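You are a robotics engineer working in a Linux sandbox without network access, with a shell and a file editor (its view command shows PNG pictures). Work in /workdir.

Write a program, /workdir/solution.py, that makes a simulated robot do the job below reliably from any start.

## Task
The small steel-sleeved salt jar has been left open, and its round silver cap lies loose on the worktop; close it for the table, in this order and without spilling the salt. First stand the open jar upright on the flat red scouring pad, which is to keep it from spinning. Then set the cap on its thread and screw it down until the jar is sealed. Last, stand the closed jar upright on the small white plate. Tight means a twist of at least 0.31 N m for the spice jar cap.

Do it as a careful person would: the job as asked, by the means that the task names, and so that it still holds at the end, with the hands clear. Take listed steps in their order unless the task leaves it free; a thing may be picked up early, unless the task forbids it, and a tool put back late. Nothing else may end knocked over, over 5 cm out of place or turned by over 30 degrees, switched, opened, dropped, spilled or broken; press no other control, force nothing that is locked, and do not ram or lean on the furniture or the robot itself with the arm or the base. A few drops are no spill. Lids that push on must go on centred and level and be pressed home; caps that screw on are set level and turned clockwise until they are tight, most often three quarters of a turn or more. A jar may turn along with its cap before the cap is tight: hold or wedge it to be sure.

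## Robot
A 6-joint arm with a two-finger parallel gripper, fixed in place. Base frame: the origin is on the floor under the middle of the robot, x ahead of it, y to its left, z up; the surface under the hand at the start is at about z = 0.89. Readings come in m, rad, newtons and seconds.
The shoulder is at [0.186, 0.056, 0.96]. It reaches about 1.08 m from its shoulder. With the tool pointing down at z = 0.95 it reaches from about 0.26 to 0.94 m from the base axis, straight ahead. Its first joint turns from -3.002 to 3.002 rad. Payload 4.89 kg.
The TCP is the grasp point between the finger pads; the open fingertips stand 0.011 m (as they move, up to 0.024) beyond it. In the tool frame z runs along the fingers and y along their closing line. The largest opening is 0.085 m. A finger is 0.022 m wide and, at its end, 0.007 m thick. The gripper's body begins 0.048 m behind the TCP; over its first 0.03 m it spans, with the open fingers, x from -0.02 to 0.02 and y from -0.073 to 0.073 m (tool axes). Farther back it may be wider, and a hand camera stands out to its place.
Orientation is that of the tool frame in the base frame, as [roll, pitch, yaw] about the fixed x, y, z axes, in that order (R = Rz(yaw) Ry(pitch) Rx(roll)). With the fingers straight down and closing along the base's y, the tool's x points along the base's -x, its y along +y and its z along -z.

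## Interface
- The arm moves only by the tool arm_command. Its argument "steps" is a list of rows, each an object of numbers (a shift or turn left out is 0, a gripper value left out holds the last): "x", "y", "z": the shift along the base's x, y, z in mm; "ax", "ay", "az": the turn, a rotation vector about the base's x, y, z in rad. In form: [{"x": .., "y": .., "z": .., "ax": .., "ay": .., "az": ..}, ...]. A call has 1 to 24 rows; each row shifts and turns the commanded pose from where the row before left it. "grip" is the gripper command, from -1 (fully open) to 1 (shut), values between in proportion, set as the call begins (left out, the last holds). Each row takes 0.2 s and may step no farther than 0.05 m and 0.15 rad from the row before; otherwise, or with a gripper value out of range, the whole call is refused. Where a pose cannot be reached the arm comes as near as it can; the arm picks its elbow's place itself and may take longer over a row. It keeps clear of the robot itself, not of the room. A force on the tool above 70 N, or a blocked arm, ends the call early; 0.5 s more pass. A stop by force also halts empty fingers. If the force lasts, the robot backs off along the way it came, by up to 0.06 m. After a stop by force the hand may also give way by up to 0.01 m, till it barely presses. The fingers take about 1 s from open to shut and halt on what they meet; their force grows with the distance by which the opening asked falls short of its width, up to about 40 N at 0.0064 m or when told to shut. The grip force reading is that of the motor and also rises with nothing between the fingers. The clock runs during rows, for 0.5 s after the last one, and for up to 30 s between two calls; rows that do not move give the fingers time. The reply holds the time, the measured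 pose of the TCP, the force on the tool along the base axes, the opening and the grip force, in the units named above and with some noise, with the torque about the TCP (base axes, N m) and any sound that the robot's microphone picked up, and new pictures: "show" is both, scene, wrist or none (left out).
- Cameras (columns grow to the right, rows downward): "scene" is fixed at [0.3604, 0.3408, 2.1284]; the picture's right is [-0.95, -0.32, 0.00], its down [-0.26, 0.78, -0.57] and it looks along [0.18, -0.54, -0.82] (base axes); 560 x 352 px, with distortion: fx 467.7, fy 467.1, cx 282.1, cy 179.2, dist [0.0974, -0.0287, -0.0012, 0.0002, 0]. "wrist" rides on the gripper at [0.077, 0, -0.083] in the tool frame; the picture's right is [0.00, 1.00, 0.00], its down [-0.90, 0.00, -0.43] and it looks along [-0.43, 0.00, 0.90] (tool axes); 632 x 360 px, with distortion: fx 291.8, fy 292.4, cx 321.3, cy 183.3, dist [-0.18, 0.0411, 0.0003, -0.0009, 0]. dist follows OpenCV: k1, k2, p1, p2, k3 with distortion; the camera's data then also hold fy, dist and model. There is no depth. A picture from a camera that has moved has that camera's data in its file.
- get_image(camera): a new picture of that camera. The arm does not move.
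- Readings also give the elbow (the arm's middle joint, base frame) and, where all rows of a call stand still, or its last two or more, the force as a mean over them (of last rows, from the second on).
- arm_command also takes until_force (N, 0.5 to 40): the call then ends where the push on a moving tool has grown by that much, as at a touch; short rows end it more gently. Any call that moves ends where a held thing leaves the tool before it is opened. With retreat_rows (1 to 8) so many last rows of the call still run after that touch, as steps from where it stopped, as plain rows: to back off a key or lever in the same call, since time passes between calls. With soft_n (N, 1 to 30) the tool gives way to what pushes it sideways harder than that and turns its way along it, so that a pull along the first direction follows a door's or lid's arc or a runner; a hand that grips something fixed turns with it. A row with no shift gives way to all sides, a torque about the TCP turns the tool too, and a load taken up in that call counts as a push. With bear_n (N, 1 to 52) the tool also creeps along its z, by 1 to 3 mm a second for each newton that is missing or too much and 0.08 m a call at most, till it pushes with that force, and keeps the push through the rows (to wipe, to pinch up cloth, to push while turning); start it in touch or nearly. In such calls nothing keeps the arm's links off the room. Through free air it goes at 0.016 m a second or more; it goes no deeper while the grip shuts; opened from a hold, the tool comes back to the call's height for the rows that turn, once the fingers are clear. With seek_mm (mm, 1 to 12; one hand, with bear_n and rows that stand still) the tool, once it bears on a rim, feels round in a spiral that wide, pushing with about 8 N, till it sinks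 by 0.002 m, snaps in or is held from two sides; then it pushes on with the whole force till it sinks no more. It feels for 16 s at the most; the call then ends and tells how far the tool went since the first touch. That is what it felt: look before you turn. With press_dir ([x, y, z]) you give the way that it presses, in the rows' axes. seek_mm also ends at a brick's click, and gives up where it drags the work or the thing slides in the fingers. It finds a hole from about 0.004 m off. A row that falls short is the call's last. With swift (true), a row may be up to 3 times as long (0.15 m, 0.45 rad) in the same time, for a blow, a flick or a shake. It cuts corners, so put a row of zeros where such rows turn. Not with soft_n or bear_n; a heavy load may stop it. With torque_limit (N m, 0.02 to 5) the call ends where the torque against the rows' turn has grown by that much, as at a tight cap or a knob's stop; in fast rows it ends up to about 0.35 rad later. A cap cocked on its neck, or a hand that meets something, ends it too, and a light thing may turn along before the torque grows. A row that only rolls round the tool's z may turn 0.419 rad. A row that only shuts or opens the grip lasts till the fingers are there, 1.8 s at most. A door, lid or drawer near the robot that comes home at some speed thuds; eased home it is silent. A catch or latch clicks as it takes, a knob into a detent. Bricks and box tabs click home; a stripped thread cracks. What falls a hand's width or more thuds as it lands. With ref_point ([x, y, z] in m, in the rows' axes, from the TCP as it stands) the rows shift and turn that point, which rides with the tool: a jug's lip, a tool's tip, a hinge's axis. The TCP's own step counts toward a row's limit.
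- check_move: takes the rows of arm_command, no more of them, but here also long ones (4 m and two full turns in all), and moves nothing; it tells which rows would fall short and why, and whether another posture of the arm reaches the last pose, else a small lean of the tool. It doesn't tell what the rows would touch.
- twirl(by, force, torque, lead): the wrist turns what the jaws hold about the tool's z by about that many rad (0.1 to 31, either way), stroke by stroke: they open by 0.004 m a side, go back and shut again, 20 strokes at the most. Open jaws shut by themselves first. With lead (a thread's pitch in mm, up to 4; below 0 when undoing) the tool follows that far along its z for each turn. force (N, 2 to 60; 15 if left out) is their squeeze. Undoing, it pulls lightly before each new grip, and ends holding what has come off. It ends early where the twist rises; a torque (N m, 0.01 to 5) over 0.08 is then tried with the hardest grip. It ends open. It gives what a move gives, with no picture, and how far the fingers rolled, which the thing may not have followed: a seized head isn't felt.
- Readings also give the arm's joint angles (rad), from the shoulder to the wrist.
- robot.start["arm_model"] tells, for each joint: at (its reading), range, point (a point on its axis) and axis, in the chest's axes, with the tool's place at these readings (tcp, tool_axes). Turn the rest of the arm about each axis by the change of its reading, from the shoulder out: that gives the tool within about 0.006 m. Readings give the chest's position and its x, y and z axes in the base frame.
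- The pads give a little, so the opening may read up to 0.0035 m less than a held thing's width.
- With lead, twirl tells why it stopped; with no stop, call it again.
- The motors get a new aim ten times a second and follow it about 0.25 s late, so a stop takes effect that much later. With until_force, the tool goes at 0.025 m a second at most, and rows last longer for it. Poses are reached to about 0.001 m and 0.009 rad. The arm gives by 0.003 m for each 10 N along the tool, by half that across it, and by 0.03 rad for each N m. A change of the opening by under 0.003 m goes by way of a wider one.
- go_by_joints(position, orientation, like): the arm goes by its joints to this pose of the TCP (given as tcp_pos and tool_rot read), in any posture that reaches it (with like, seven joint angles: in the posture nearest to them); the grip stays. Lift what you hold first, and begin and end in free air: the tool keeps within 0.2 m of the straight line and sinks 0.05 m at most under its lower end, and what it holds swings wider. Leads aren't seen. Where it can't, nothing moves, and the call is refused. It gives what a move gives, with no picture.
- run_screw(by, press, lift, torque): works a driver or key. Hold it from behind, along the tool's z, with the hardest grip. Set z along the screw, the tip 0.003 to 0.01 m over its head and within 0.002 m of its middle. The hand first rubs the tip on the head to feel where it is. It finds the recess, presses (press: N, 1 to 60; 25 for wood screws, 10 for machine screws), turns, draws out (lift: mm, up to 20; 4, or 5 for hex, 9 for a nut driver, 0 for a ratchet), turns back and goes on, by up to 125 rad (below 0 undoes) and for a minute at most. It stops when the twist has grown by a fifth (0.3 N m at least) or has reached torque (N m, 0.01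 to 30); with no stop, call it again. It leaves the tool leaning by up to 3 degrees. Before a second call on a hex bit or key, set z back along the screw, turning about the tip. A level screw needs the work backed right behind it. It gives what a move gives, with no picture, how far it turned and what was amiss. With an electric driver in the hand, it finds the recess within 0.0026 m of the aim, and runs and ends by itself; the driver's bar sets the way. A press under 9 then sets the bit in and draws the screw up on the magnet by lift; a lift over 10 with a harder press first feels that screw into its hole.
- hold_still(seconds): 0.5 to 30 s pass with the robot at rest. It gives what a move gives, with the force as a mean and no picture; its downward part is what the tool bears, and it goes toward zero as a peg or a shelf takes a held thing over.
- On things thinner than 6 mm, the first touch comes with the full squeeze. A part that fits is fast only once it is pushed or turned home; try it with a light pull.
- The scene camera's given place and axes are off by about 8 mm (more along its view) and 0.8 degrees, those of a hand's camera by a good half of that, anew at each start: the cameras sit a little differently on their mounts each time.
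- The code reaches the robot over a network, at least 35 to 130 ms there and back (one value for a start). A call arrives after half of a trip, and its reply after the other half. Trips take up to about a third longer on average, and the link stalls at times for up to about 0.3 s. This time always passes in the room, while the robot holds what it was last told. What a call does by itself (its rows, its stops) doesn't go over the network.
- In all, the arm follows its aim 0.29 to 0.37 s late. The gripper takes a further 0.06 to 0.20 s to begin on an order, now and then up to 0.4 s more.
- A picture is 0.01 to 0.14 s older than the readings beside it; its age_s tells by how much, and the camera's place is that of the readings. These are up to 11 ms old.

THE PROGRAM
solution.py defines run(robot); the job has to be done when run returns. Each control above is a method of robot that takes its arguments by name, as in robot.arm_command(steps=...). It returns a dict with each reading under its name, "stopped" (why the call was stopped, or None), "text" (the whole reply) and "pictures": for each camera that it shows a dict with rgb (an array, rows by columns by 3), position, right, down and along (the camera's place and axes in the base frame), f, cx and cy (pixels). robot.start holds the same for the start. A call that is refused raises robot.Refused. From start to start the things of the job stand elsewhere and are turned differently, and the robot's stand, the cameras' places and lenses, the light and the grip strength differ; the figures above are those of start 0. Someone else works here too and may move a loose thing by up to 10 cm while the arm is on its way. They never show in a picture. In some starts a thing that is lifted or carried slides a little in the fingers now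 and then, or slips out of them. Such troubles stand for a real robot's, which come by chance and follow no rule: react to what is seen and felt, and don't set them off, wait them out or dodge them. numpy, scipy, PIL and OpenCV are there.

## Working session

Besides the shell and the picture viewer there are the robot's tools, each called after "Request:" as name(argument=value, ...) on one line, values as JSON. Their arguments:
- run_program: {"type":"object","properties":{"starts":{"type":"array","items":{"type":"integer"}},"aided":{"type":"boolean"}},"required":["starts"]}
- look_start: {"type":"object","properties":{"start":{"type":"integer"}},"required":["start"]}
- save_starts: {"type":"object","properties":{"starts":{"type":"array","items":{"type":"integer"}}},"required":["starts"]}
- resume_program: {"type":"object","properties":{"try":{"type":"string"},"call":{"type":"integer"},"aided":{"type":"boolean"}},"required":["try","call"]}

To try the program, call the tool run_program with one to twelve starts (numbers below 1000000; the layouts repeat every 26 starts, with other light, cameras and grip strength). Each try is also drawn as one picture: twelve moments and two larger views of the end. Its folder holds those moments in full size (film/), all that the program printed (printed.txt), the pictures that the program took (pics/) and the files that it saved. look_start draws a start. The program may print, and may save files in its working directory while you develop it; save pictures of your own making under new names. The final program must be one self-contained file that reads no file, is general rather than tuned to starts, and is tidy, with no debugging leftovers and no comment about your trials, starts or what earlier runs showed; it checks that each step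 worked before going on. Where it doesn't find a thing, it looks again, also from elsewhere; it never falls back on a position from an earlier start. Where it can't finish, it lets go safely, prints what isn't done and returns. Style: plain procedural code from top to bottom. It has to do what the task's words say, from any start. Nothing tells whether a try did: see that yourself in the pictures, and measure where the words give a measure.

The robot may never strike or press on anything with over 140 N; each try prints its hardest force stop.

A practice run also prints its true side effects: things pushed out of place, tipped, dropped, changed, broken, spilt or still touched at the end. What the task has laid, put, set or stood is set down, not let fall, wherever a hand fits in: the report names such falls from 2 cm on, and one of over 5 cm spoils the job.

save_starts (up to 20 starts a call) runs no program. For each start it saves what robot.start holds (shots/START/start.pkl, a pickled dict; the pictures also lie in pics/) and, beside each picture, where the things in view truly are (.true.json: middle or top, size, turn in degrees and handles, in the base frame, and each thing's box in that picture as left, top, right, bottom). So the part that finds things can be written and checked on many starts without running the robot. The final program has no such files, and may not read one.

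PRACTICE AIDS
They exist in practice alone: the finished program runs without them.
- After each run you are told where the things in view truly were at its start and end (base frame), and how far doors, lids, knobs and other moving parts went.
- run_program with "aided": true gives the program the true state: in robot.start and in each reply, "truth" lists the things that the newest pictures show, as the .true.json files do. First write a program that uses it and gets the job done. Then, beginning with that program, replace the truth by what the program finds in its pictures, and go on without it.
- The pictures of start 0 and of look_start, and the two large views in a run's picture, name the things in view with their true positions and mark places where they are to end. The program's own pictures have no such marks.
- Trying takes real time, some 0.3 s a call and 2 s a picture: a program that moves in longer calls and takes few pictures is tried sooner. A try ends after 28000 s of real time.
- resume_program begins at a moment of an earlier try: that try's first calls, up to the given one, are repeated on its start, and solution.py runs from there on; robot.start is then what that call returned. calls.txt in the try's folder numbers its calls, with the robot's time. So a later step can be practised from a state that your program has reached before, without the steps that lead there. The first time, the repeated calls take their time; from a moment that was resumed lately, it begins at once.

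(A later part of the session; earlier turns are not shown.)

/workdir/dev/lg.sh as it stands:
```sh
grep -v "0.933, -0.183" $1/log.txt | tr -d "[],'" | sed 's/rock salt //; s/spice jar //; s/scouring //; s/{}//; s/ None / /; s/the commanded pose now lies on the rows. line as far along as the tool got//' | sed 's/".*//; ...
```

View /workdir/dev/z.jpg

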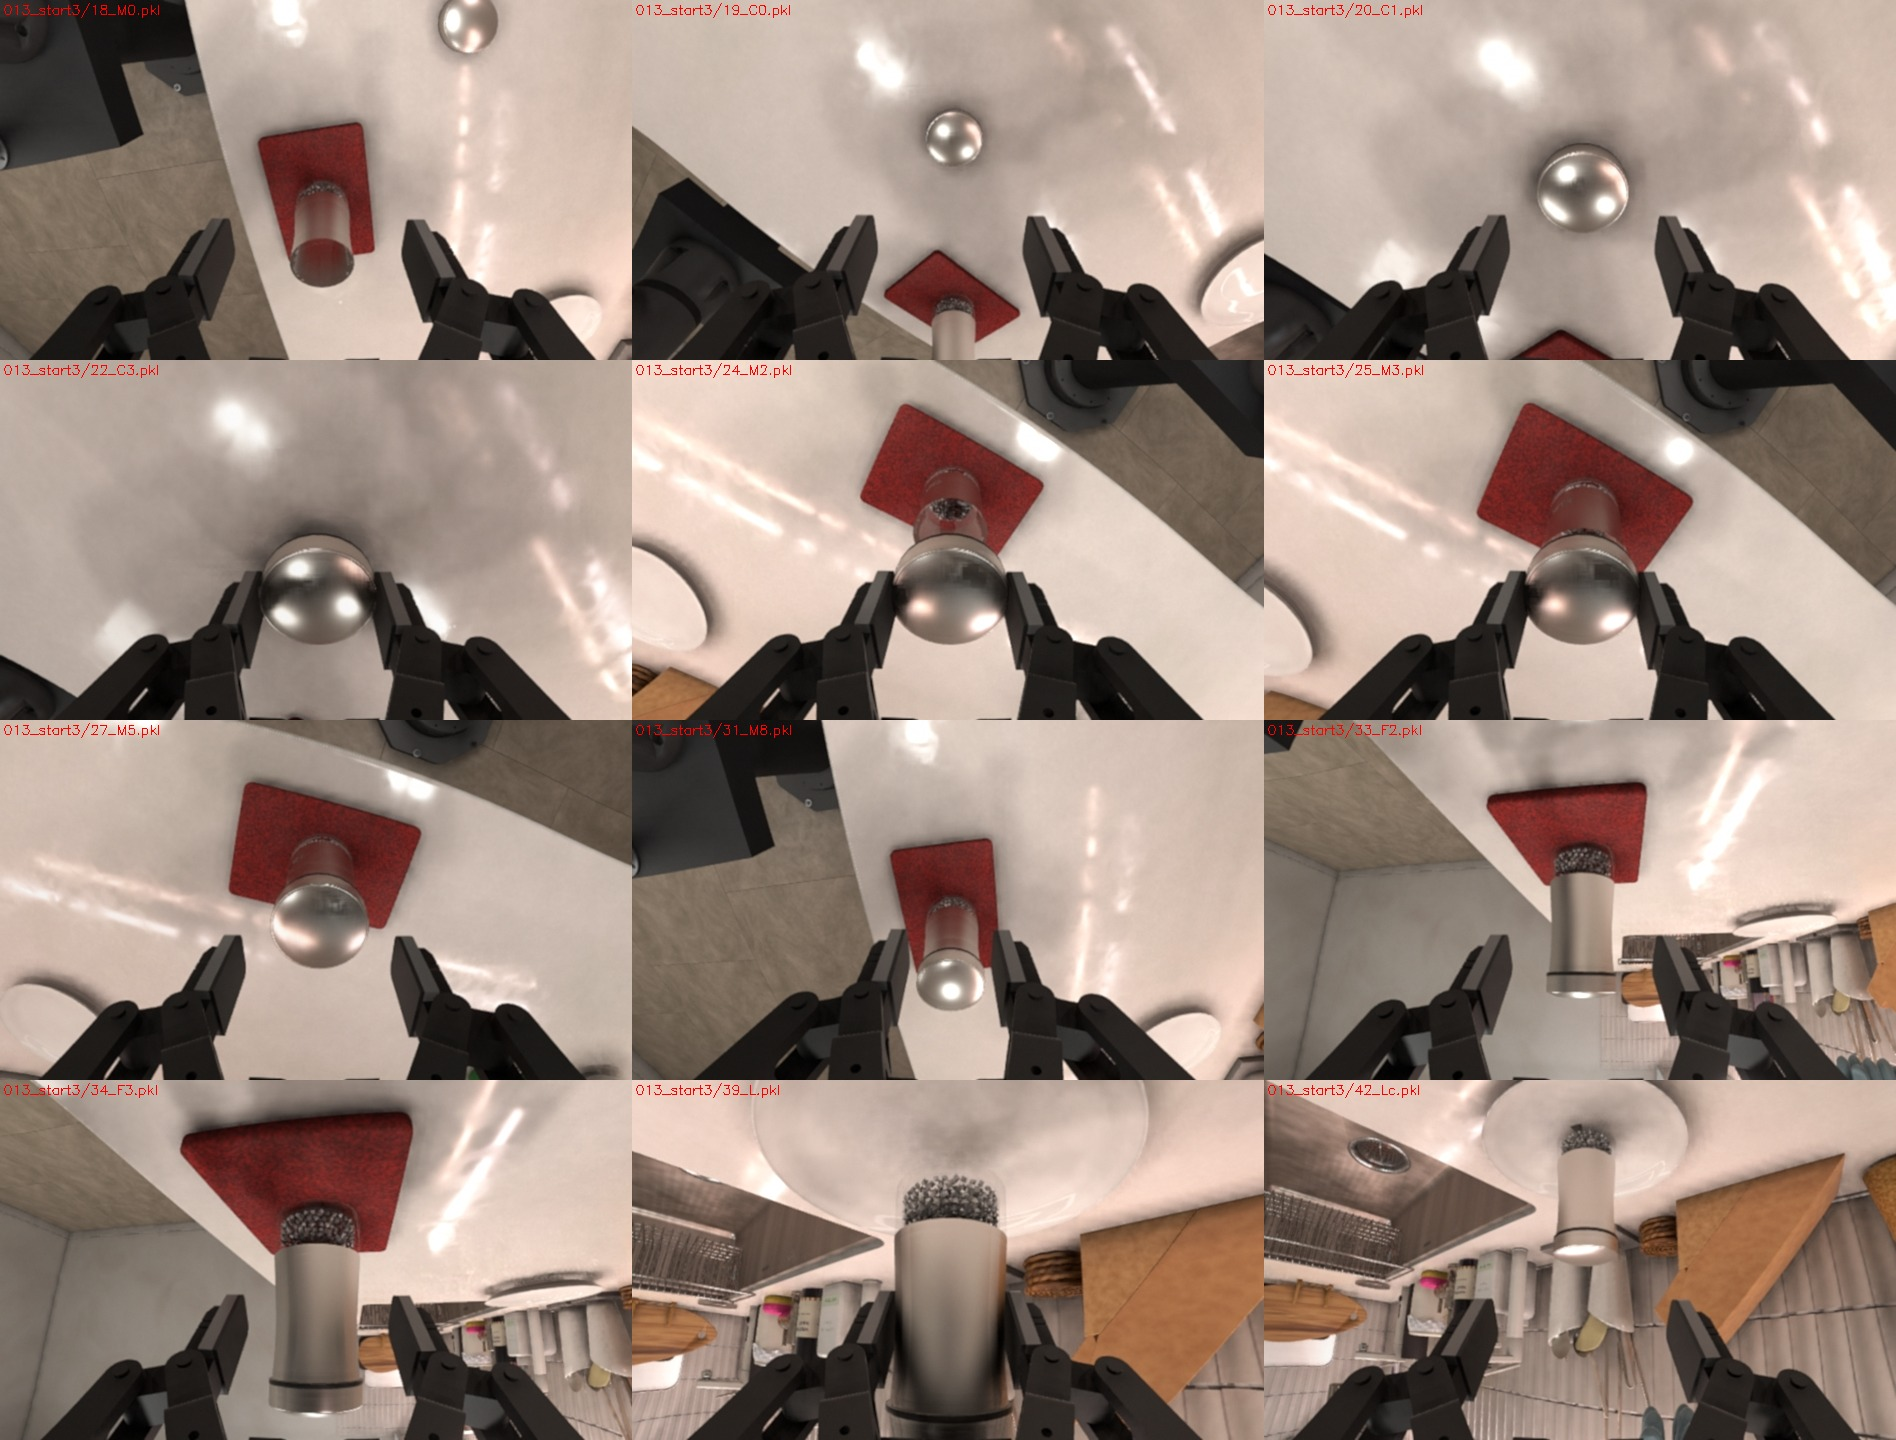

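```bash
cd /workdir; cat > dev/ds.py <<'E'
import glob,pickle,cv2,numpy as np,os
from scipy.spatial.transform import Rotation
RUNS=sorted(glob.glob('/workdir/runs/011_start*')+glob.glob('/workdir/runs/013_start*'),key=lambda s:int(s.split('start')[-1]))
def load(f):
    d=pickle.load(open(f,'rb'))
    if d['pic']['rgb'].ndim<3: d['pic']['rgb']=cv2.imdecode(d['pic']['rgb'],1)
    for k in('position','right','down','along'): d['pic'][k]=np.array(d['pic'][k],float)
    d['tag']=os.path.basename(f)[3:-4]; d['f']=f
    d['p']=np.array(d['r']['tcp_pos']); d['R']=Rotation.from_euler('xyz',d['r']['tool_rot']).as_matrix()
    return d
def views(run,*tags): return [load(f) for f in sorted(glob.glob(run+'/*.pkl')) if os.path.basename(f)[3:-4] in tags]
E
cat > dev/t2.py <<'E'
from ds import *
np.set_printoptions(precision=1,suppress=True,linewidth=200)
for run in RUNS:
    s=run.split('start')[-1]+': '
    for d in views(run,'J5','P0','P','F5','L0','L'):
        t=d['T']['jar']; u=d['R'][:,2]*[1,1,0]; u/=np.linalg.norm(u); e=np.array(t['centre'])-d['p']
        s+=f"{d['tag']}({e@u*1000:.0f},{e[2]*1000:.0f},t{t['tilt']}) "
    for d in views(run,'C3','C4','M2','M3'):
        t=d['T']['cap']; e=(np.array(t['centre'])-d['p'])@d['R']*1000
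        s+=f"{d['tag']}({e[0]:.0f},{e[1]:.0f},{e[2]:.0f},t{t['tilt']}) "
    print(s)
d=views(RUNS[0],'K0')[0]; print({k:v for k,v in d['pic'].items() if k!='rgb'}); print(d['T']['pad']); print(d['T']['plate']);print(d['T']['jar'])
E
cd dev; python3 t2.py; cd ..; sh dev/lg.sh runs/013_start6 260 | sed -n 18,36p
```

```text
0: J5(8,-27,t0) P0(8,-37,t1) P(9,-37,t1) F5(8,-21,t0) L0(7,-21,t0) L(8,-22,t1) C3(0,0,18,t0) C4(-1,0,18,t0) M2(0,0,18,t0) M3(-0,-0,18,t0) 
2: J5(7,-28,t0) P0(6,-30,t0) P(6,-33,t0) F5(8,-48,t94) L0(7,-68,t95) L(-334,-67,t95) C3(-2,0,17,t0) C4(-1,-0,17,t0) M2(-2,0,17,t0) M3(-2,0,17,t0) 
3: J5(9,-26,t0) P0(9,-26,t0) P(8,-26,t0) F5(9,-22,t0) L0(9,-22,t0) L(9,-22,t0) C3(1,-0,16,t0) C4(1,0,16,t0) M2(1,-0,16,t0) M3(1,-0,15,t0) 
4: J5(9,-26,t0) P0(9,-26,t0) P(9,-26,t0) F5(8,-22,t0) L0(7,-22,t0) L(7,-22,t0) C3(-1,0,17,t0) M2(-0,0,17,t0) M3(-1,0,17,t0) 
5: J5(7,-29,t0) P0(8,-29,t0) P(8,-29,t0) F5(7,-22,t0) L0(7,-22,t0) L(7,-22,t0) C3(1,0,16,t1) C4(1,-0,16,t1) M2(1,-0,16,t1) M3(2,0,17,t1) 
6: J5(8,-26,t0) J5(8,-27,t0) P0(9,-28,t0) P(8,-40,t1) F5(7,-30,t0) L0(7,-31,t0) L(7,-31,t0) C3(1,0,18,t0) C4(-0,0,17,t0) M2(1,-0,17,t0) M3(0,0,17,t1) 
7: J5(6,-27,t0) P0(6,-28,t0) P(7,-29,t0) F5(8,-22,t0) L0(8,-21,t0) L(8,-22,t0) C3(-2,-1,16,t0) M2(-2,-1,17,t0) M3(-3,-0,17,t0) 
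8: J5(7,-26,t0) P0(7,-30,t0) P(7,-29,t0) C3(0,0,17,t0) M2(107,51,178,t0) 
9: J5(7,-26,t0) P0(7,-27,t0) P(9,-28,t1) F5(8,-24,t0) L0(7,-24,t0) L(7,-24,t0) C3(0,-0,16,t0) M2(1,-0,17,t0) M3(1,0,17,t0) 
10: J5(7,-26,t0) P0(7,-26,t0) P(7,-27,t1) F5(10,-22,t0) L0(9,-21,t0) L(10,-22,t0) C3(0,-0,17,t0) C4(-0,-0,17,t0) M2(-0,-0,17,t0) M3(-1,-0,17,t1) 
11: J5(7,-28,t0) P0(7,-28,t1) P(8,-28,t1) F5(8,-53,t91) L0(9,-76,t91) L(-366,-74,t91) C3(-1,0,17,t1) C4(-0,-0,17,t1) M2(-1,-0,17,t1) M3(-0,0,17,t1) 
13: J5(7,-25,t0) P0(7,-25,t0) P(8,-25,t0) F5(8,-22,t0) L0(9,-22,t0) L(9,-22,t0) C3(2,-0,15,t0) C4(2,-0,15,t0) M2(2,-0,15,t1) M3(2,0,16,t0) 
16: J5(7,-28,t0) P0(7,-28,t0) P(7,-28,t0) F5(8,-21,t0) L0(9,-21,t0) L(9,-22,t0) C3(2,-0,17,t0) C4(1,1,17,t0) M2(2,-0,17,t0) M3(2,0,17,t0) 
20: J5(9,-26,t0) P0(11,-28,t2) P(11,-29,t3) F5(8,-23,t0) L0(8,-24,t0) L(8,-23,t0) C3(-1,-0,17,t0) C4(-1,0,17,t0) M2(-1,-0,17,t0) M3(-1,0,17,t1) 
21: J5(7,-27,t0) P0(7,-27,t0) P(8,-27,t0) F5(8,-23,t0) L0(8,-23,t0) L(8,-23,t1) C3(-0,-0,16,t0) C4(0,0,17,t0) M2(-0,1,17,t0) M3(-0,-0,16,t0) 
24: J5(9,-26,t0) P0(9,-27,t0) P(9,-26,t0) F5(9,-23,t0) L0(9,-23,t0) L(8,-23,t0) C3(-0,0,16,t0) C4(-0,0,17,t0) M2(-1,0,17,t0) M3(0,-0,17,t0) 
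{'position': array([ 0.4, -0.3,  1.2]), 'right': array([-0.6,  0.8,  0. ]), 'down': array([0.7, 0.6, 0.4]), 'along': array([ 0.3,  0.3, -0.9]), 'f': 291.8, 'cx': 321.3, 'cy': 183.3, 'fy': 292.4, 'dist': array([-0.2,  0. ,  0. , -0. ,  0. ]), 'model': 'radial', 'age_s': 0.023}
{'name': 'scouring pad', 'centre': [0.709, -0.354, 0.895], 'size': [0.15, 0.1, 0.009], 'yaw': 23.0, 'tilt': 0, 'foot_top_z': [0.89, 0.899]}
{'name': 'side plate', 'centre': [0.442, -0.584, 0.9], 'size': [0.18, 0.177, 0.02], 'yaw': 27.0, 'tilt': 0, 'foot_top_z': [0.89, 0.91]}
{'name': 'rock salt jar', 'centre': [0.947, -0.09, 0.938], 'size': [0.052, 0.052, 0.096], 'yaw': 13.0, 'tilt': 0, 'foot_top_z': [0.89, 0.986]}
23.2 0.8369 -0.1283 0.996 -3.142 0.831 2.964 -0.5 0.7 0.0 0.04 -0.01 0.03 0.0643 0.1 -0.138 
24.6 0.8852 -0.137 0.9707 -3.141 0.831 2.962 0.1 -0.2 0.2 0.0 0.01 0.01 0.0643 0.1 -0.127 
25.7 0.887 -0.1408 0.9687 3.141 0.845 2.969 0.7 -0.3 0.2 0.0 0.03 0.03 0.0643 0.1 -0.134 
27.5 0.9284 -0.1475 0.9641 3.14 0.845 2.969 0.4 0.1 0.5 -0.01 0.01 -0.02 0.0643 0.0 -0.124 
29.8 0.9283 -0.1474 0.9641 3.14 0.845 2.969 0.9 0.4 -0.6 0.0 0.0 -0.02 0.0464 31.8 -0.124 mean force: 0.26 0.05 0.02
   T J5 jar 0.936 -0.149 0.938 -80.0 0 
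31.2 0.9287 -0.1488 0.9722 3.14 0.845 2.967 -0.1 -0.1 -2.3 0.0 -0.02 -0.04 0.0464 30.6 -0.126 
32.7 0.8794 -0.1405 0.9771 3.14 0.845 2.969 -0.5 -0.5 -1.9 -0.02 0.03 -0.02 0.0464 31.7 -0.136 
35.1 0.8004 -0.1396 0.9862 3.135 0.846 2.965 -0.4 0.3 0.2 -0.01 0.03 0.04 0.0 25.4 -0.169 stopped in row 5: the held thing left the tool; the commanded pose is 
LIFT STOP
   T slip jar 0.847 -0.148 0.938 -83.0 0 MOVED
36.5 0.7479 -0.1304 0.9948 3.138 0.838 2.965 -0.6 0.2 -0.4 0.03 -0.01 0.02 0.0641 0.0 -0.188 
37.9 0.7967 -0.1396 0.9698 3.138 0.836 2.965 0.2 -0.1 0.5 0.03 0.0 0.01 0.0641 0.1 -0.173 
39.7 0.8393 -0.1465 0.9653 3.138 0.836 2.965 -0.8 0.7 0.6 0.0 -0.03 -0.01 0.0641 0.1 -0.159 
42.0 0.8392 -0.1465 0.9654 3.14 0.838 2.967 -0.5 -0.9 0.3 -0.01 -0.05 -0.02 0.0462 31.7 -0.159 mean force: -0.03 0.03 0.03
43.4 0.8386 -0.146 0.9753 3.14 0.836 2.967 -0.3 -0.4 -1.2 -0.02 -0.04 -0.02 0.0462 31.8 -0.159 
44.9 0.791 -0.1364 0.9814 3.14 0.836 2.967 -1.3 0.2 -2.0 0.01 0.0 0.0 0.0462 32.4 -0.173 
46.0 0.7915 -0.1358 0.994 3.14 0.836 2.967 0.3 0.2 -0.9 0.02 -0.01 0.03 0.0462 31.8 -0.171 
   T P0 jar 0.8 -0.137 0.966 -83.0 0 MOVED
```

```bash
cd /workdir/dev; cat > t3.py <<'E'
from ds import *
np.set_printoptions(precision=2,suppress=True,linewidth=200)
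run=RUNS[2]
for f in sorted(glob.glob(run+'/*.pkl'))[1:30:2]:
    d=load(f); p=d['pic']; C=np.column_stack([p['right'],p['down'],p['along']])
    Rm=d['R'].T@C
    if 'R0' not in dir(): R0=Rm
    print(d['tag'],(p['position']-d['p'])@d['R']*1000,Rotation.from_matrix(Rm@R0.T).as_rotvec()*1000,p['age_s'],p['position'].tolist(), np.linalg.det(C))
print(p['right'].tolist(),p['dist'])
import json
for s in range(26):
    T=json.load(open(glob.glob(f'../shots/{s}/**/*scene*.true.json',recursive=True)[0]))
    T=T if isinstance(T,list) else T['things'] if 'things' in T else list(T.values())[0]
    print(s,[(t['name'][:9],t['centre'][:2],t['size'][0],t['yaw']) for t in T if t['name'] in('scouring pad','side plate','rock salt jar')])
E
python3 t3.py
```

```text
S0 [ 76.5    0.35 -81.41] [-0. -0.  0.] 0.078 [0.2321, -0.2368, 1.271] 0.999949297969
K0 [ 76.53  -0.15 -81.33] [-2.27 -2.28 -0.  ] 0.082 [0.35, -0.3401, 1.1609] 1.000087974646
K2 [ 76.87   0.45 -81.31] [-0.59 -1.92  0.27] 0.11 [0.491, -0.1889, 1.1599] 0.9999895892720001
J1 [ 77.69  -0.16 -81.7 ] [-2.67 -1.11  0.22] 0.081 [0.6092, -0.0121, 1.0619] 1.00001076016
J3 [ 77.77   0.3  -81.93] [-0.52 -0.5   1.44] 0.108 [0.7747, -0.0411, 0.965] 0.9999275481090002
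J5 [ 77.64   0.13 -81.49] [-1.57 -1.16  0.84] 0.105 [0.8169, -0.0484, 0.9606] 1.000034138853
P [ 78.29   0.34 -81.83] [-0.94 -2.12 -0.85] 0.11 [0.4593, -0.1627, 0.992] 1.000036684339
Pb [ 77.8   -0.11 -81.78] [-1.64 -1.38 -1.04] 0.095 [0.4677, -0.103, 1.0059] 1.00002625745
M0 [ 76.84   0.19 -81.05] [ 1.5  -2.   -0.79] 0.086 [0.4605, -0.1381, 1.1516] 1.000066945568
C1 [ 76.82   0.3  -81.05] [ 0.16 -2.58 -0.14] 0.089 [0.6431, -0.0761, 1.0355] 0.999995188051
C3 [ 77.1    0.02 -81.25] [-0.02 -2.87 -0.19] 0.096 [0.642, -0.0757, 1.0101] 0.9999977292259999
M2 [ 76.73  -0.2  -81.35] [-1.37 -2.71 -0.56] 0.102 [0.3751, -0.3209, 1.1561] 0.999962261976
M4 [ 76.71   0.05 -81.55] [-2.57 -2.95  0.6 ] 0.079 [0.3752, -0.3227, 1.102] 1.0000175824289999
M6 [ 76.63   0.16 -81.64] [ 0.61 -0.35 -1.06] 0.096 [0.4249, -0.2107, 1.1122] 0.9999978320680001
M7 [ 76.76   0.42 -81.49] [-0.59 -0.56 -0.61] 0.083 [0.4263, -0.2104, 1.1695] 0.9999857269649999
[0.9721, 0.2344, 0.0085] [-0.18  0.04  0.   -0.    0.  ]
0 [('rock salt', [0.947, -0.09], 0.052, 13.0), ('scouring ', [0.709, -0.354], 0.15, 23.0), ('side plat', [0.442, -0.584], 0.18, 27.0)]
1 [('rock salt', [0.907, -0.091], 0.052, 92.0), ('scouring ', [0.598, -0.296], 0.15, 175.0), ('side plat', [0.414, -0.532], 0.18, -15.0)]
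2 [('rock salt', [0.948, -0.014], 0.052, 104.0), ('scouring ', [0.461, -0.149], 0.15, -67.0), ('side plat', [0.673, -0.383], 0.18, -122.0)]
3 [('rock salt', [0.936, -0.07], 0.052, -100.0), ('scouring ', [0.441, -0.284], 0.15, 91.0), ('side plat', [0.767, -0.571], 0.18, -150.0)]
4 [('rock salt', [0.908, -0.046], 0.052, -65.0), ('scouring ', [0.75, -0.185], 0.15, 165.0), ('side plat', [0.429, -0.462], 0.18, 128.0)]
5 [('rock salt', [0.885, -0.143], 0.052, -58.0), ('scouring ', [0.421, -0.315], 0.15, 70.0), ('side plat', [0.597, -0.613], 0.18, -107.0)]
6 [('rock salt', [0.936, -0.148], 0.052, -80.0), ('scouring ', [0.456, -0.321], 0.15, -8.0), ('side plat', [0.515, -0.575], 0.18, 107.0)]
7 [('rock salt', [0.69, -0.674], 0.052, 101.0), ('scouring ', [0.309, -0.556], 0.15, 73.0), ('side plat', [0.176, -0.876], 0.18, -21.0)]
8 [('rock salt', [0.948, -0.064], 0.052, -92.0), ('scouring ', [0.648, -0.337], 0.15, -23.0), ('side plat', [0.746, -0.551], 0.18, -59.0)]
9 [('rock salt', [1.019, -0.105], 0.052, 143.0), ('scouring ', [0.423, -0.173], 0.15, 47.0), ('side plat', [0.69, -0.538], 0.18, -139.0)]
10 [('rock salt', [0.937, -0.096], 0.052, 133.0), ('scouring ', [0.724, -0.427], 0.15, -17.0), ('side plat', [0.481, -0.491], 0.18, 21.0)]
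11 [('rock salt', [1.011, -0.009], 0.052, -22.0), ('scouring ', [0.743, -0.123], 0.15, -12.0), ('side plat', [0.677, -0.573], 0.18, 106.0)]
12 [('rock salt', [0.907, -0.086], 0.052, 111.0), ('scouring ', [0.71, -0.176], 0.15, -3.0), ('side plat', [0.673, -0.535], 0.18, 125.0)]
13 [('rock salt', [0.885, -0.038], 0.052, -91.0), ('scouring ', [0.556, -0.188], 0.15, 175.0), ('side plat', [0.489, -0.469], 0.18, -172.0)]
14 [('rock salt', [0.894, -0.072], 0.052, -24.0), ('scouring ', [0.674, -0.284], 0.15, 19.0), ('side plat', [0.727, -0.572], 0.18, -172.0)]
15 [('rock salt', [0.956, -0.061], 0.052, -68.0), ('scouring ', [0.752, -0.184], 0.15, -52.0), ('side plat', [0.528, -0.589], 0.18, 34.0)]
16 [('rock salt', [0.894, -0.157], 0.052, 19.0), ('scouring ', [0.752, -0.236], 0.15, -54.0), ('side plat', [0.389, -0.616], 0.18, -178.0)]
17 [('rock salt', [0.904, -0.149], 0.052, 67.0), ('scouring ', [0.684, -0.314], 0.15, 132.0), ('side plat', [0.614, -0.63], 0.18, -49.0)]
18 [('rock salt', [0.915, -0.141], 0.052, -178.0), ('scouring ', [0.463, -0.358], 0.15, -138.0), ('side plat', [0.587, -0.576], 0.18, 170.0)]
19 [('rock salt', [0.884, -0.155], 0.052, 161.0), ('scouring ', [0.394, -0.301], 0.15, 108.0), ('side plat', [0.53, -0.649], 0.18, 79.0)]
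20 [('rock salt', [1.004, -0.028], 0.052, -101.0), ('scouring ', [0.423, -0.248], 0.15, 19.0), ('side plat', [0.704, -0.515], 0.18, -10.0)]
21 [('rock salt', [0.947, -0.023], 0.052, 148.0), ('scouring ', [0.749, -0.055], 0.15, 81.0), ('side plat', [0.687, -0.526], 0.18, 47.0)]
22 [('rock salt', [0.966, -0.097], 0.052, 95.0), ('scouring ', [0.538, -0.333], 0.15, 11.0), ('side plat', [0.462, -0.516], 0.18, 83.0)]
23 [('rock salt', [0.869, -0.097], 0.052, -123.0), ('scouring ', [0.442, -0.304], 0.15, 14.0), ('side plat', [0.382, -0.561], 0.18, -21.0)]
24 [('rock salt', [0.876, -0.108], 0.052, 155.0), ('scouring ', [0.382, -0.406], 0.15, 55.0), ('side plat', [0.609, -0.536], 0.18, 158.0)]
25 [('rock salt', [0.941, -0.08], 0.052, 14.0), ('scouring ', [0.542, -0.318], 0.15, -31.0), ('side plat', [0.613, -0.582], 0.18, -34.0)]
```

```bash
cd /workdir/dev; cat > vis.py <<'E'
import cv2
import numpy as np
from scipy.optimize import least_squares
from scipy.spatial.transform import Rotation
UP=np.array([0,0,1.0]); TOP=0.89
def flat(h): return np.array([np.cos(h),np.sin(h),0.0])
def project(view,points):
    local=(np.asarray(points,float)-view['origin'])@view['axes']
    x,y=np.moveaxis(local[...,:2]/np.maximum(local[...,2:],1e-3),-1,0)
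    k1,k2,p1,p2,k3=view['dist']; r=np.minimum(x*x+y*y,2.5); g=1+r*(k1+r*(k2+r*k3))
    u=view['cx']+view['f']*(x*g+2*p1*x*y+p2*(r+2*x*x)); v=view['cy']+view['fy']*(y*g+p1*(r+2*y*y)+2*p2*x*y)
    return np.stack([u,v],-1).astype(np.float32)
def rays(view,pixels):
    lens=np.array([[view['f'],0,view['cx']],[0,view['fy'],view['cy']],[0,0,1]])
    xy=cv2.undistortPointsIter(np.float64(pixels).reshape(-1,1,2),lens,np.array(view['dist'],float),None,None,(3,30,1e-6))[:,0]
    return np.c_[xy,np.ones(len(xy))]
def on_level(view,local,z):
    d=local@view['axes'].T
    return view['origin']+d*((z-view['origin'][2])/np.minimum(d[:,2:],-1e-3))
def remounted(view,mount):
    return dict(view,origin=view['origin']+view['axes']@mount[:3],axes=view['axes']@Rotation.from_rotvec(mount[3:]).as_matrix())
def make_view(d,mount=np.zeros(6)):
    p=d['pic']; view=dict(p,origin=np.array(p['position']),axes=np.column_stack([p['right'],p['down'],p['along']]))
    view['rgb']=np.float32(p['rgb']); view['grey']=view['rgb'].mean(2)
    clear=np.zeros(view['grey'].shape,np.uint8); clear[2:-2,2:-2]=1
    if p['rgb'].shape[1]!=560:
        view=remounted(view,mount)
        half=d['r']['opening']/2; reach=np.sqrt(0.0575**2-(half-0.0057)**2)-0.033
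        for side in(-1,1):
            corners=[(x,side*y,z) for x in(-0.016,0.016) for y,z in((half-0.003,reach+0.003),(half+0.012,reach+0.003),(half-0.003,reach-0.045),(half+0.034,reach-0.04),(0.07,-0.06))]
            cv2.fillConvexPoly(clear,cv2.convexHull(np.int32(project(view,d['p']+np.array(corners)@d['R'].T))),0)
    view['clear']=clear
    return view
def redness(view):
    r,g,b=np.moveaxis(cv2.GaussianBlur(view['rgb'],(0,0),0.8),-1,0)
    return (r-np.maximum(g,b))/(r+g+b+30)
E
cat > t4.py <<'E'
from ds import *
from vis import *
ims=[]
for run,tag in((0,'S1'),(2,'C3'),(2,'M8'),(3,'J2'),(5,'M0'),(9,'P')):
    d=views(RUNS[run],tag)[0]; v=make_view(d); a=d['pic']['rgb'][:,:,::-1].copy()
    a[v['clear']==0]=a[v['clear']==0]*0.6+(90,0,0)
    ims.append(np.vstack([a,cv2.applyColorMap(np.uint8(np.clip(redness(v)*510,0,255)),cv2.COLORMAP_TURBO)]))
cv2.imwrite('z.jpg',np.vstack([np.hstack(ims[:3]),np.hstack(ims[3:])]))
for run in RUNS:
    d=views(run,'K0')[0]; v=make_view(d); r=redness(v); m=r>0.2
    print(run[-3:],np.median(r[m]).round(2),np.median(r).round(3),np.median(v['rgb'][m],0),np.median(v['rgb'],(0,1)),d['pic']['f'],d['pic']['dist'].round(3))
E
python3 t4.py
```

```text
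rt0 0.35 0.039 [133.  45.  40.] [200. 179. 163.] 291.8 [-0.18   0.041  0.    -0.001  0.   ]
rt2 0.34 0.042 [103.  35.  31.] [158. 140. 128.] 291.8 [-0.18   0.041  0.    -0.001  0.   ]
rt3 0.33 0.032 [124.  44.  40.] [190. 172. 160.] 291.8 [-0.18   0.041  0.    -0.001  0.   ]
rt4 0.35 0.043 [137.  46.  42.] [214. 188. 173.] 291.8 [-0.18   0.041  0.    -0.001  0.   ]
rt5 0.33 0.031 [119.  42.  40.] [203. 186. 176.] 291.8 [-0.18   0.041  0.    -0.001  0.   ]
rt6 0.31 0.019 [111.  41.  40.] [181. 171. 167.] 291.8 [-0.18   0.041  0.    -0.001  0.   ]
rt7 0.34 0.032 [105.  36.  33.] [180. 161. 150.] 291.8 [-0.18   0.041  0.    -0.001  0.   ]
rt8 0.35 0.036 [126.  43.  40.] [186. 168. 160.] 291.8 [-0.18   0.041  0.    -0.001  0.   ]
rt9 0.33 0.033 [113.  40.  38.] [159. 143. 137.] 291.8 [-0.18   0.041  0.    -0.001  0.   ]
t10 0.34 0.025 [140.  49.  45.] [210. 194. 180.] 291.8 [-0.18   0.041  0.    -0.001  0.   ]
t11 0.34 0.031 [136.  48.  43.] [213. 194. 178.] 291.8 [-0.18   0.041  0.    -0.001  0.   ]
t13 0.37 0.065 [92. 27. 24.] [156. 129. 115.] 291.8 [-0.18   0.041  0.    -0.001  0.   ]
t16 0.31 0.007 [105.  38.  37.] [162. 159. 156.] 291.8 [-0.18   0.041  0.    -0.001  0.   ]
t20 0.32 0.03 [113.  41.  39.] [168. 155. 146.] 291.8 [-0.18   0.041  0.    -0.001  0.   ]
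t21 0.32 0.016 [110.  40.  38.] [175. 167. 160.] 291.8 [-0.18   0.041  0.    -0.001  0.   ]
t24 0.31 0.018 [96. 35. 33.] [161. 153. 147.] 291.8 [-0.18   0.041  0.    -0.001  0.   ]
```

View /workdir/dev/z.jpg

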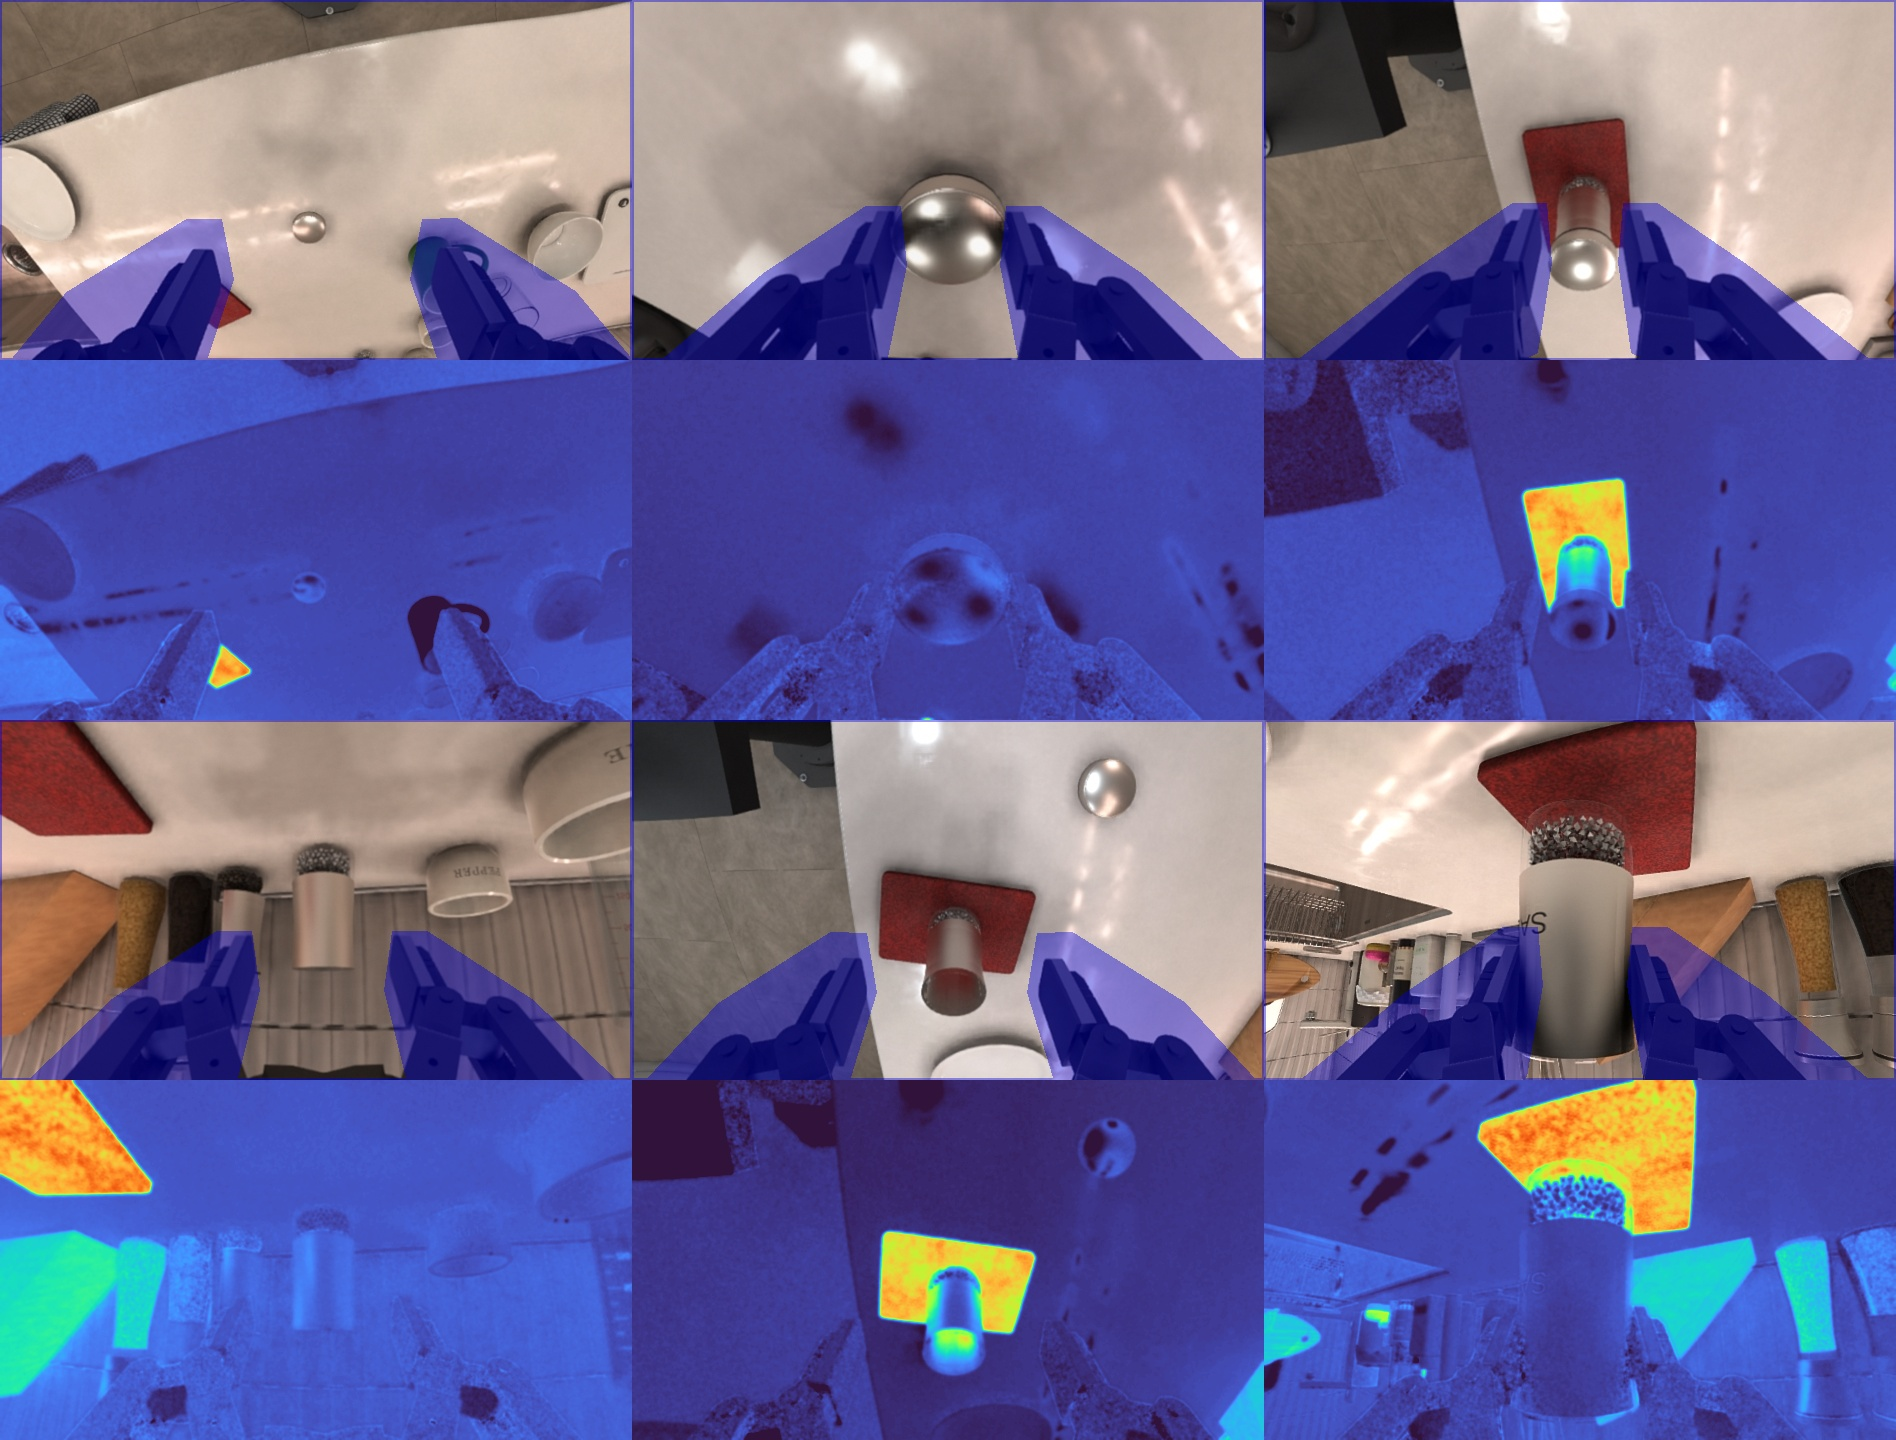

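```bash
cd /workdir/dev; python3 - <<'E'
s=open('vis.py').read()
s=s.replace("for x in(-0.016,0.016) for y,z in((half-0.003,reach+0.003),(half+0.012,reach+0.003),(half-0.003,reach-0.045),(half+0.034,reach-0.04),(0.07,-0.06))]","for x in(-0.013,0.013) for y,z in((half-0.002,reach+0.002),(half+0.01,reach+0.002),(half-0.002,reach-0.05),(half+0.028,reach-0.045),(0.068,-0.06))]")
s=s.replace("return (r-np.maximum(g,b))/(r+g+b+30)","return np.minimum(r-2*g+b,r-b)/(r+g+b+30)")
s+='''
PAD=np.array([0.075,0.05]); PAD_TOP=TOP+0.009
def pad_outline(view):
    red=redness(view)
    count,labels,stats,_=cv2.connectedComponentsWithStats(np.uint8(red>0.16)*view['clear'])
    if count<2 or stats[1:,4].max()<150: return None
    blob=np.uint8(labels==1+stats[1:,4].argmax())
    edge=max(cv2.findContours(blob,cv2.RETR_EXTERNAL,cv2.CHAIN_APPROX_NONE)[0],key=len)[:,0]
    edge=edge[cv2.erode(view['clear'],np.ones((5,5)))[edge[:,1],edge[:,0]]>0][::2]
    if len(edge)<20: return None
    return rays(view,edge)
def pad_misfit(view,outline,pose,grow=0.0):
    across=np.array([flat(pose[2]),flat(pose[2]+np.pi/2)]).T
    gaps=[]
    for z in(TOP+0.002,PAD_TOP-0.002):
        q=np.abs((on_level(view,outline,z)-[*pose[:2],0])@across)-PAD+CORNER
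        gaps.append(np.linalg.norm(np.maximum(q,0),axis=1)+np.minimum(q.max(1),0)-CORNER)
    return np.min(gaps,0)-grow*(view['origin'][2]-TOP)/view['f']
CORNER=0.006
'''
open('vis.py','w').write(s)
E
cat > t5.py <<'E'
from ds import *
from vis import *
import vis,sys,pickle
np.set_printoptions(precision=1,suppress=True,linewidth=200)
M={}
for run in RUNS:
    D=views(run,'S0','S1','K0','K1','K2','J0'); V=[make_view(d) for d in D]; O=[pad_outline(v) for v in V]
    t=D[2]['T']['pad']; x0=np.r_[t['centre'][:2],np.radians(t['yaw']),np.zeros(7)]
    def res(x): return np.concatenate([pad_misfit(remounted(v,x[3:9]),o,x[:3],x[9])*1000 for v,o in zip(V,O) if o is not None]+[x[3:9]/[0.004,0.004,0.004,0.008,0.008,0.008]*0.5])
    r=least_squares(res,x0,loss='soft_l1',f_scale=0.5,x_scale=[1]*9+[100])
    M[run]=r.x[3:9]
    per=[np.sqrt(np.median(pad_misfit(remounted(v,r.x[3:9]),o,r.x[:3],r.x[9])**2))*1000 if o is not None else -1 for v,o in zip(V,O)]
    print(run[-3:],(r.x[:2]-x0[:2])*1000,r.x[3:9]*1000,r.x[9].round(2),np.array(per),[0 if o is None else len(o) for o in O])
pickle.dump(M,open('mounts.pkl','wb'))
E
time python3 t5.py
```

```text
rt0 [-1.4  0.6] [-0.5 -2.7  7.9 -2.4 -6.3  4.9] -2.05 [0.6 0.5 0.3 0.4 0.3 0.5] [28, 30, 118, 74, 142, 129]
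rt2 [ 0.4 -0.2] [ 3.3 -0.8  6.   0.6  2.1 -5.7] -1.35 [ 0.3  0.2  0.2  0.2  0.2 -1. ] [145, 147, 219, 230, 199, 0]
rt3 [-0.   0.3] [ 1.8  4.5 -5.4 -5.1 -2.2 -4.5] -1.48 [ 0.3  0.4  0.2  0.2  0.3 -1. ] [123, 141, 201, 229, 204, 0]
rt4 [-0.2  0.6] [  0.    4.2 -12.    0.9   1.   -1.2] -2.06 [0.6 1.  0.4 0.4 0.3 0.4] [37, 37, 133, 142, 183, 139]
rt5 [-0.4  0.3] [-5.6 -1.5 -3.2 -3.6 -7.5 -3.7] -1.42 [0.3 0.4 0.2 0.2 0.3 0.2] [133, 155, 180, 265, 227, 50]
rt6 [ 0.5 -0.5] [-1.1 -2.1 -0.7  0.3  8.9 -5.2] -1.58 [0.3 0.3 0.2 0.2 0.2 0.2] [97, 127, 186, 233, 218, 92]
rt7 [0.4 0.1] [-3.4 -1.2  3.5  0.3  4.1 -1.4] -1.49 [0.4 0.3 0.3 0.2 0.3 0.3] [79, 66, 214, 180, 172, 164]
rt8 [ 0.3 -0.1] [ 0.8  2.3  2.1 -2.2  7.3 -2.6] -1.56 [0.5 0.6 0.3 0.3 0.3 0.3] [40, 40, 134, 137, 189, 164]
rt9 [0.1 0.1] [ 2.9 -1.1 -2.4 -4.8  2.7 -1.2] -1.16 [ 0.4  0.3  0.3  0.2  0.2 -1. ] [173, 152, 231, 282, 208, 0]
t10 [-0.5  0.6] [ 4.1 -0.7 -1.8 -0.1  5.3  0.1] -1.87 [0.8 0.7 0.4 0.5 0.4 0.5] [42, 23, 85, 49, 171, 114]
t11 [-0.6 -0.2] [ 0.6  2.7  5.1 -4.8 -0.9 -5.2] -1.96 [0.6 0.7 0.3 0.3 0.4 0.4] [37, 37, 139, 126, 194, 155]
t13 [-0.3  0.4] [-1.8  1.6 -1.4  2.6  8.4  6.7] -1.41 [0.3 0.5 0.3 0.2 0.3 0.2] [104, 119, 190, 271, 233, 125]
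t16 [-1.2  0.3] [ 8.1 -2.4  8.1  1.5  1.3 -5.9] -2.56 [ 1.2 -1.   0.3  0.4  0.4  0.6] [38, 0, 127, 75, 141, 122]
t20 [ 0.  -0.7] [-5.9  5.7 -0.8 -2.3  3.7 -8.3] -1.35 [ 0.4  0.3  0.2  0.2  0.2 -1. ] [150, 130, 225, 257, 183, 0]
t21 [-0.3 -0.6] [-4.1 -3.2  7.5 -6.2  8.3  6.3] -2.03 [0.7 0.8 0.2 0.4 0.3 0.3] [36, 36, 144, 129, 159, 167]
t24 [-0.2 -0.4] [ 2.1 -0.7 -8.5 -1.8  9.7  9.2] -1.66 [0.4 0.6 0.3 0.2 0.3 0.3] [127, 127, 179, 264, 225, 54]
real	0m5.154s
user	0m6.204s
sys	0m0.215s
```

```bash
cd /workdir/dev; cat > t6.py <<'E'
from ds import *
from vis import *
import vis,sys,pickle
np.set_printoptions(precision=1,suppress=True,linewidth=200)
def mis(view,o,pose,g):
    across=np.array([flat(pose[2]),flat(pose[2]+np.pi/2)]).T; gaps=[]
    for z in np.linspace(TOP+g[0]/1000,PAD_TOP-g[1]/1000,3):
        C=g[2]/1000
        q=np.abs((on_level(view,o,z)-[*pose[:2],0])@across)-(PAD+g[3:5]/1000)+C
        gaps.append(np.linalg.norm(np.maximum(q,0),axis=1)+np.minimum(q.max(1),0)-C)
    return (np.min(gaps,0)*view['f']/(view['origin'][2]-TOP)-pose[9])
data=[]
for run in RUNS:
    D=views(run,'S0','S1','K0','K1','K2','J0','J1'); V=[make_view(d) for d in D]; O=[pad_outline(v) for v in V]
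    t=D[2]['T']['pad']; data.append(([(v,o) for v,o in zip(V,O) if o is not None],np.r_[t['centre'][:2],np.radians(t['yaw']),np.zeros(8)]))
def fit(vo,x0,g,fs):
    def res(x): return np.concatenate([mis(remounted(v,x[3:9]),o*[1+x[10],1+x[10],1],x,g) for v,o in vo]+[x[3:9]/[0.004,0.004,0.004,0.008,0.008,0.008]*0.5,[x[10]/fs]])
    return least_squares(res,x0,loss='soft_l1',f_scale=0.5,x_scale=[1]*9+[100,1])
X=[x for _,x in data]; g=np.array([2,2,6,0,0.])
from scipy.sparse import lil_matrix
def allres(p):
    return np.concatenate([np.concatenate([mis(remounted(v,x[3:9]),o*[1+x[10],1+x[10],1],x,p[:5]) for v,o in vo]+[x[3:9]/[0.004,0.004,0.004,0.008,0.008,0.008]*0.5,[x[10]/0.05]]) for (vo,_),x in zip(data,p[5:].reshape(-1,11))])
n=[sum(len(o) for _,o in vo)+7 for vo,_ in data]; S=lil_matrix((sum(n),5+11*len(n))); S[:,:5]=1; a=0
for i,k in enumerate(n): S[a:a+k,5+11*i:16+11*i]=1; a+=k
r=least_squares(allres,np.r_[g,np.concatenate(X)],jac_sparsity=S,loss='soft_l1',f_scale=0.5,x_scale='jac',max_nfev=40)
print(r.x[:5],np.median(abs(r.fun)))
for run,x,x0 in zip(RUNS,r.x[5:].reshape(-1,11),X): print(run[-3:],(x[:2]-x0[:2])*1000,x[3:9]*1000,x[9].round(2),(x[10]*100).round(2))
E
time python3 t6.py
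```

```text
[ 2.2  2.2  6.9 -0.1 -0. ] 0.3067796203298724
rt0 [-1.1  0.5] [-1.2 -2.9  6.5 -2.7 -4.8  4.7] -1.62 -0.34
rt2 [ 0.4 -0.2] [ 3.2 -0.9  6.7  0.3  2.2 -5.6] -1.25 0.19
rt3 [-0.1  0.3] [ 1.8  4.5 -3.5 -5.  -2.3 -4.7] -1.38 0.59
rt4 [-0.3  0.7] [ -0.2   4.2 -13.7   1.2   1.6  -2. ] -1.97 -0.6
rt5 [-0.4  0.3] [-5.5 -1.6 -2.9 -3.8 -7.7 -3.5] -1.29 0.06
rt6 [ 0.5 -0.5] [-1.1 -2.3 -0.6  0.   8.9 -5.3] -1.42 0.03
rt7 [0.4 0.1] [-3.6 -1.   4.5  1.1  4.4 -1.5] -1.35 0.34
rt8 [ 0.3 -0.1] [ 0.8  2.   0.3 -3.3  7.2 -2.5] -1.32 -0.6
rt9 [0.  0.1] [ 2.8 -1.1 -1.8 -4.9  2.9 -1.3] -1.09 0.13
t10 [0.1 0.5] [ 3.7 -1.4 -5.3 -2.2  6.  -0.6] -1.42 -0.92
t11 [-0.5  0. ] [ 0.2  2.3  3.3 -5.9  0.3 -6.2] -1.7 -0.54
t13 [-0.2  0.4] [-1.7  1.8 -1.2  3.2  8.2  6.4] -1.23 0.08
t16 [-0.6  0.5] [ 7.3 -2.3  7.3  1.7  3.4 -7.6] -2.18 -0.07
t20 [ 0.  -0.7] [-6.   5.5  0.2 -2.6  4.  -8.4] -1.28 0.27
t21 [-0.1 -0.4] [-4.6 -4.   5.3 -8.5  9.8  5.5] -1.69 -0.64
t24 [-0.2 -0.5] [ 2.1 -0.6 -7.1 -1.2  9.7  9. ] -1.47 0.53
real	0m19.178s
user	0m22.485s
sys	0m0.835s
```

```bash
cd /workdir/dev; cat > t7.py <<'E'
from ds import *
from vis import *
M=pickle.load(open('mounts.pkl','rb'))
ims=[]
def ring(c,r,z,n=60):
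    a=np.linspace(0,2*np.pi,n,endpoint=False); return np.c_[c[0]+r*np.cos(a),c[1]+r*np.sin(a),0*a+z]
for i in(0,2,3,12,13,15):
    run=RUNS[i]; row=[]
    for tag in('C1','C3','M0'):
        d=views(run,tag)[0]; v=make_view(d,M[run]); K=3
        c=d['T']['jar' if tag=='M0' else 'cap']['centre']
        rings=[(0.025,c[2]-0.0075),(0.025,c[2]+0.002)] if tag!='M0' else [(0.0248,0.995),(0.026,0.921)]
        uv=project(v,c); u0,v0=int(uv[0]-100),int(np.clip(uv[1]-75,0,210))
        a=cv2.resize(d['pic']['rgb'][v0:v0+150,u0:u0+200,::-1],None,fx=K,fy=K,interpolation=cv2.INTER_CUBIC)
        P=[ring(c,r,z) for r,z in rings]
        half=d['r']['opening']/2; reach=np.sqrt(0.0575**2-(half-0.0057)**2)-0.033
        P.append(d['p']+np.array([(x,s*y,reach) for x in(-0.011,0.011) for s in(-1,1) for y in(half,half+0.007)])@d['R'].T)
        for p in project(v,np.concatenate(P)): cv2.circle(a,(int((p[0]-u0+0.5)*K),int((p[1]-v0+0.5)*K)),1,(0,255,0),-1)
        row.append(a)
    ims.append(np.hstack(row))
cv2.imwrite('z.jpg',np.vstack(ims[:3]),[1,92]);cv2.imwrite('z2.jpg',np.vstack(ims[3:]),[1,92])
E
python3 t7.py
```

```text
(no output)
```

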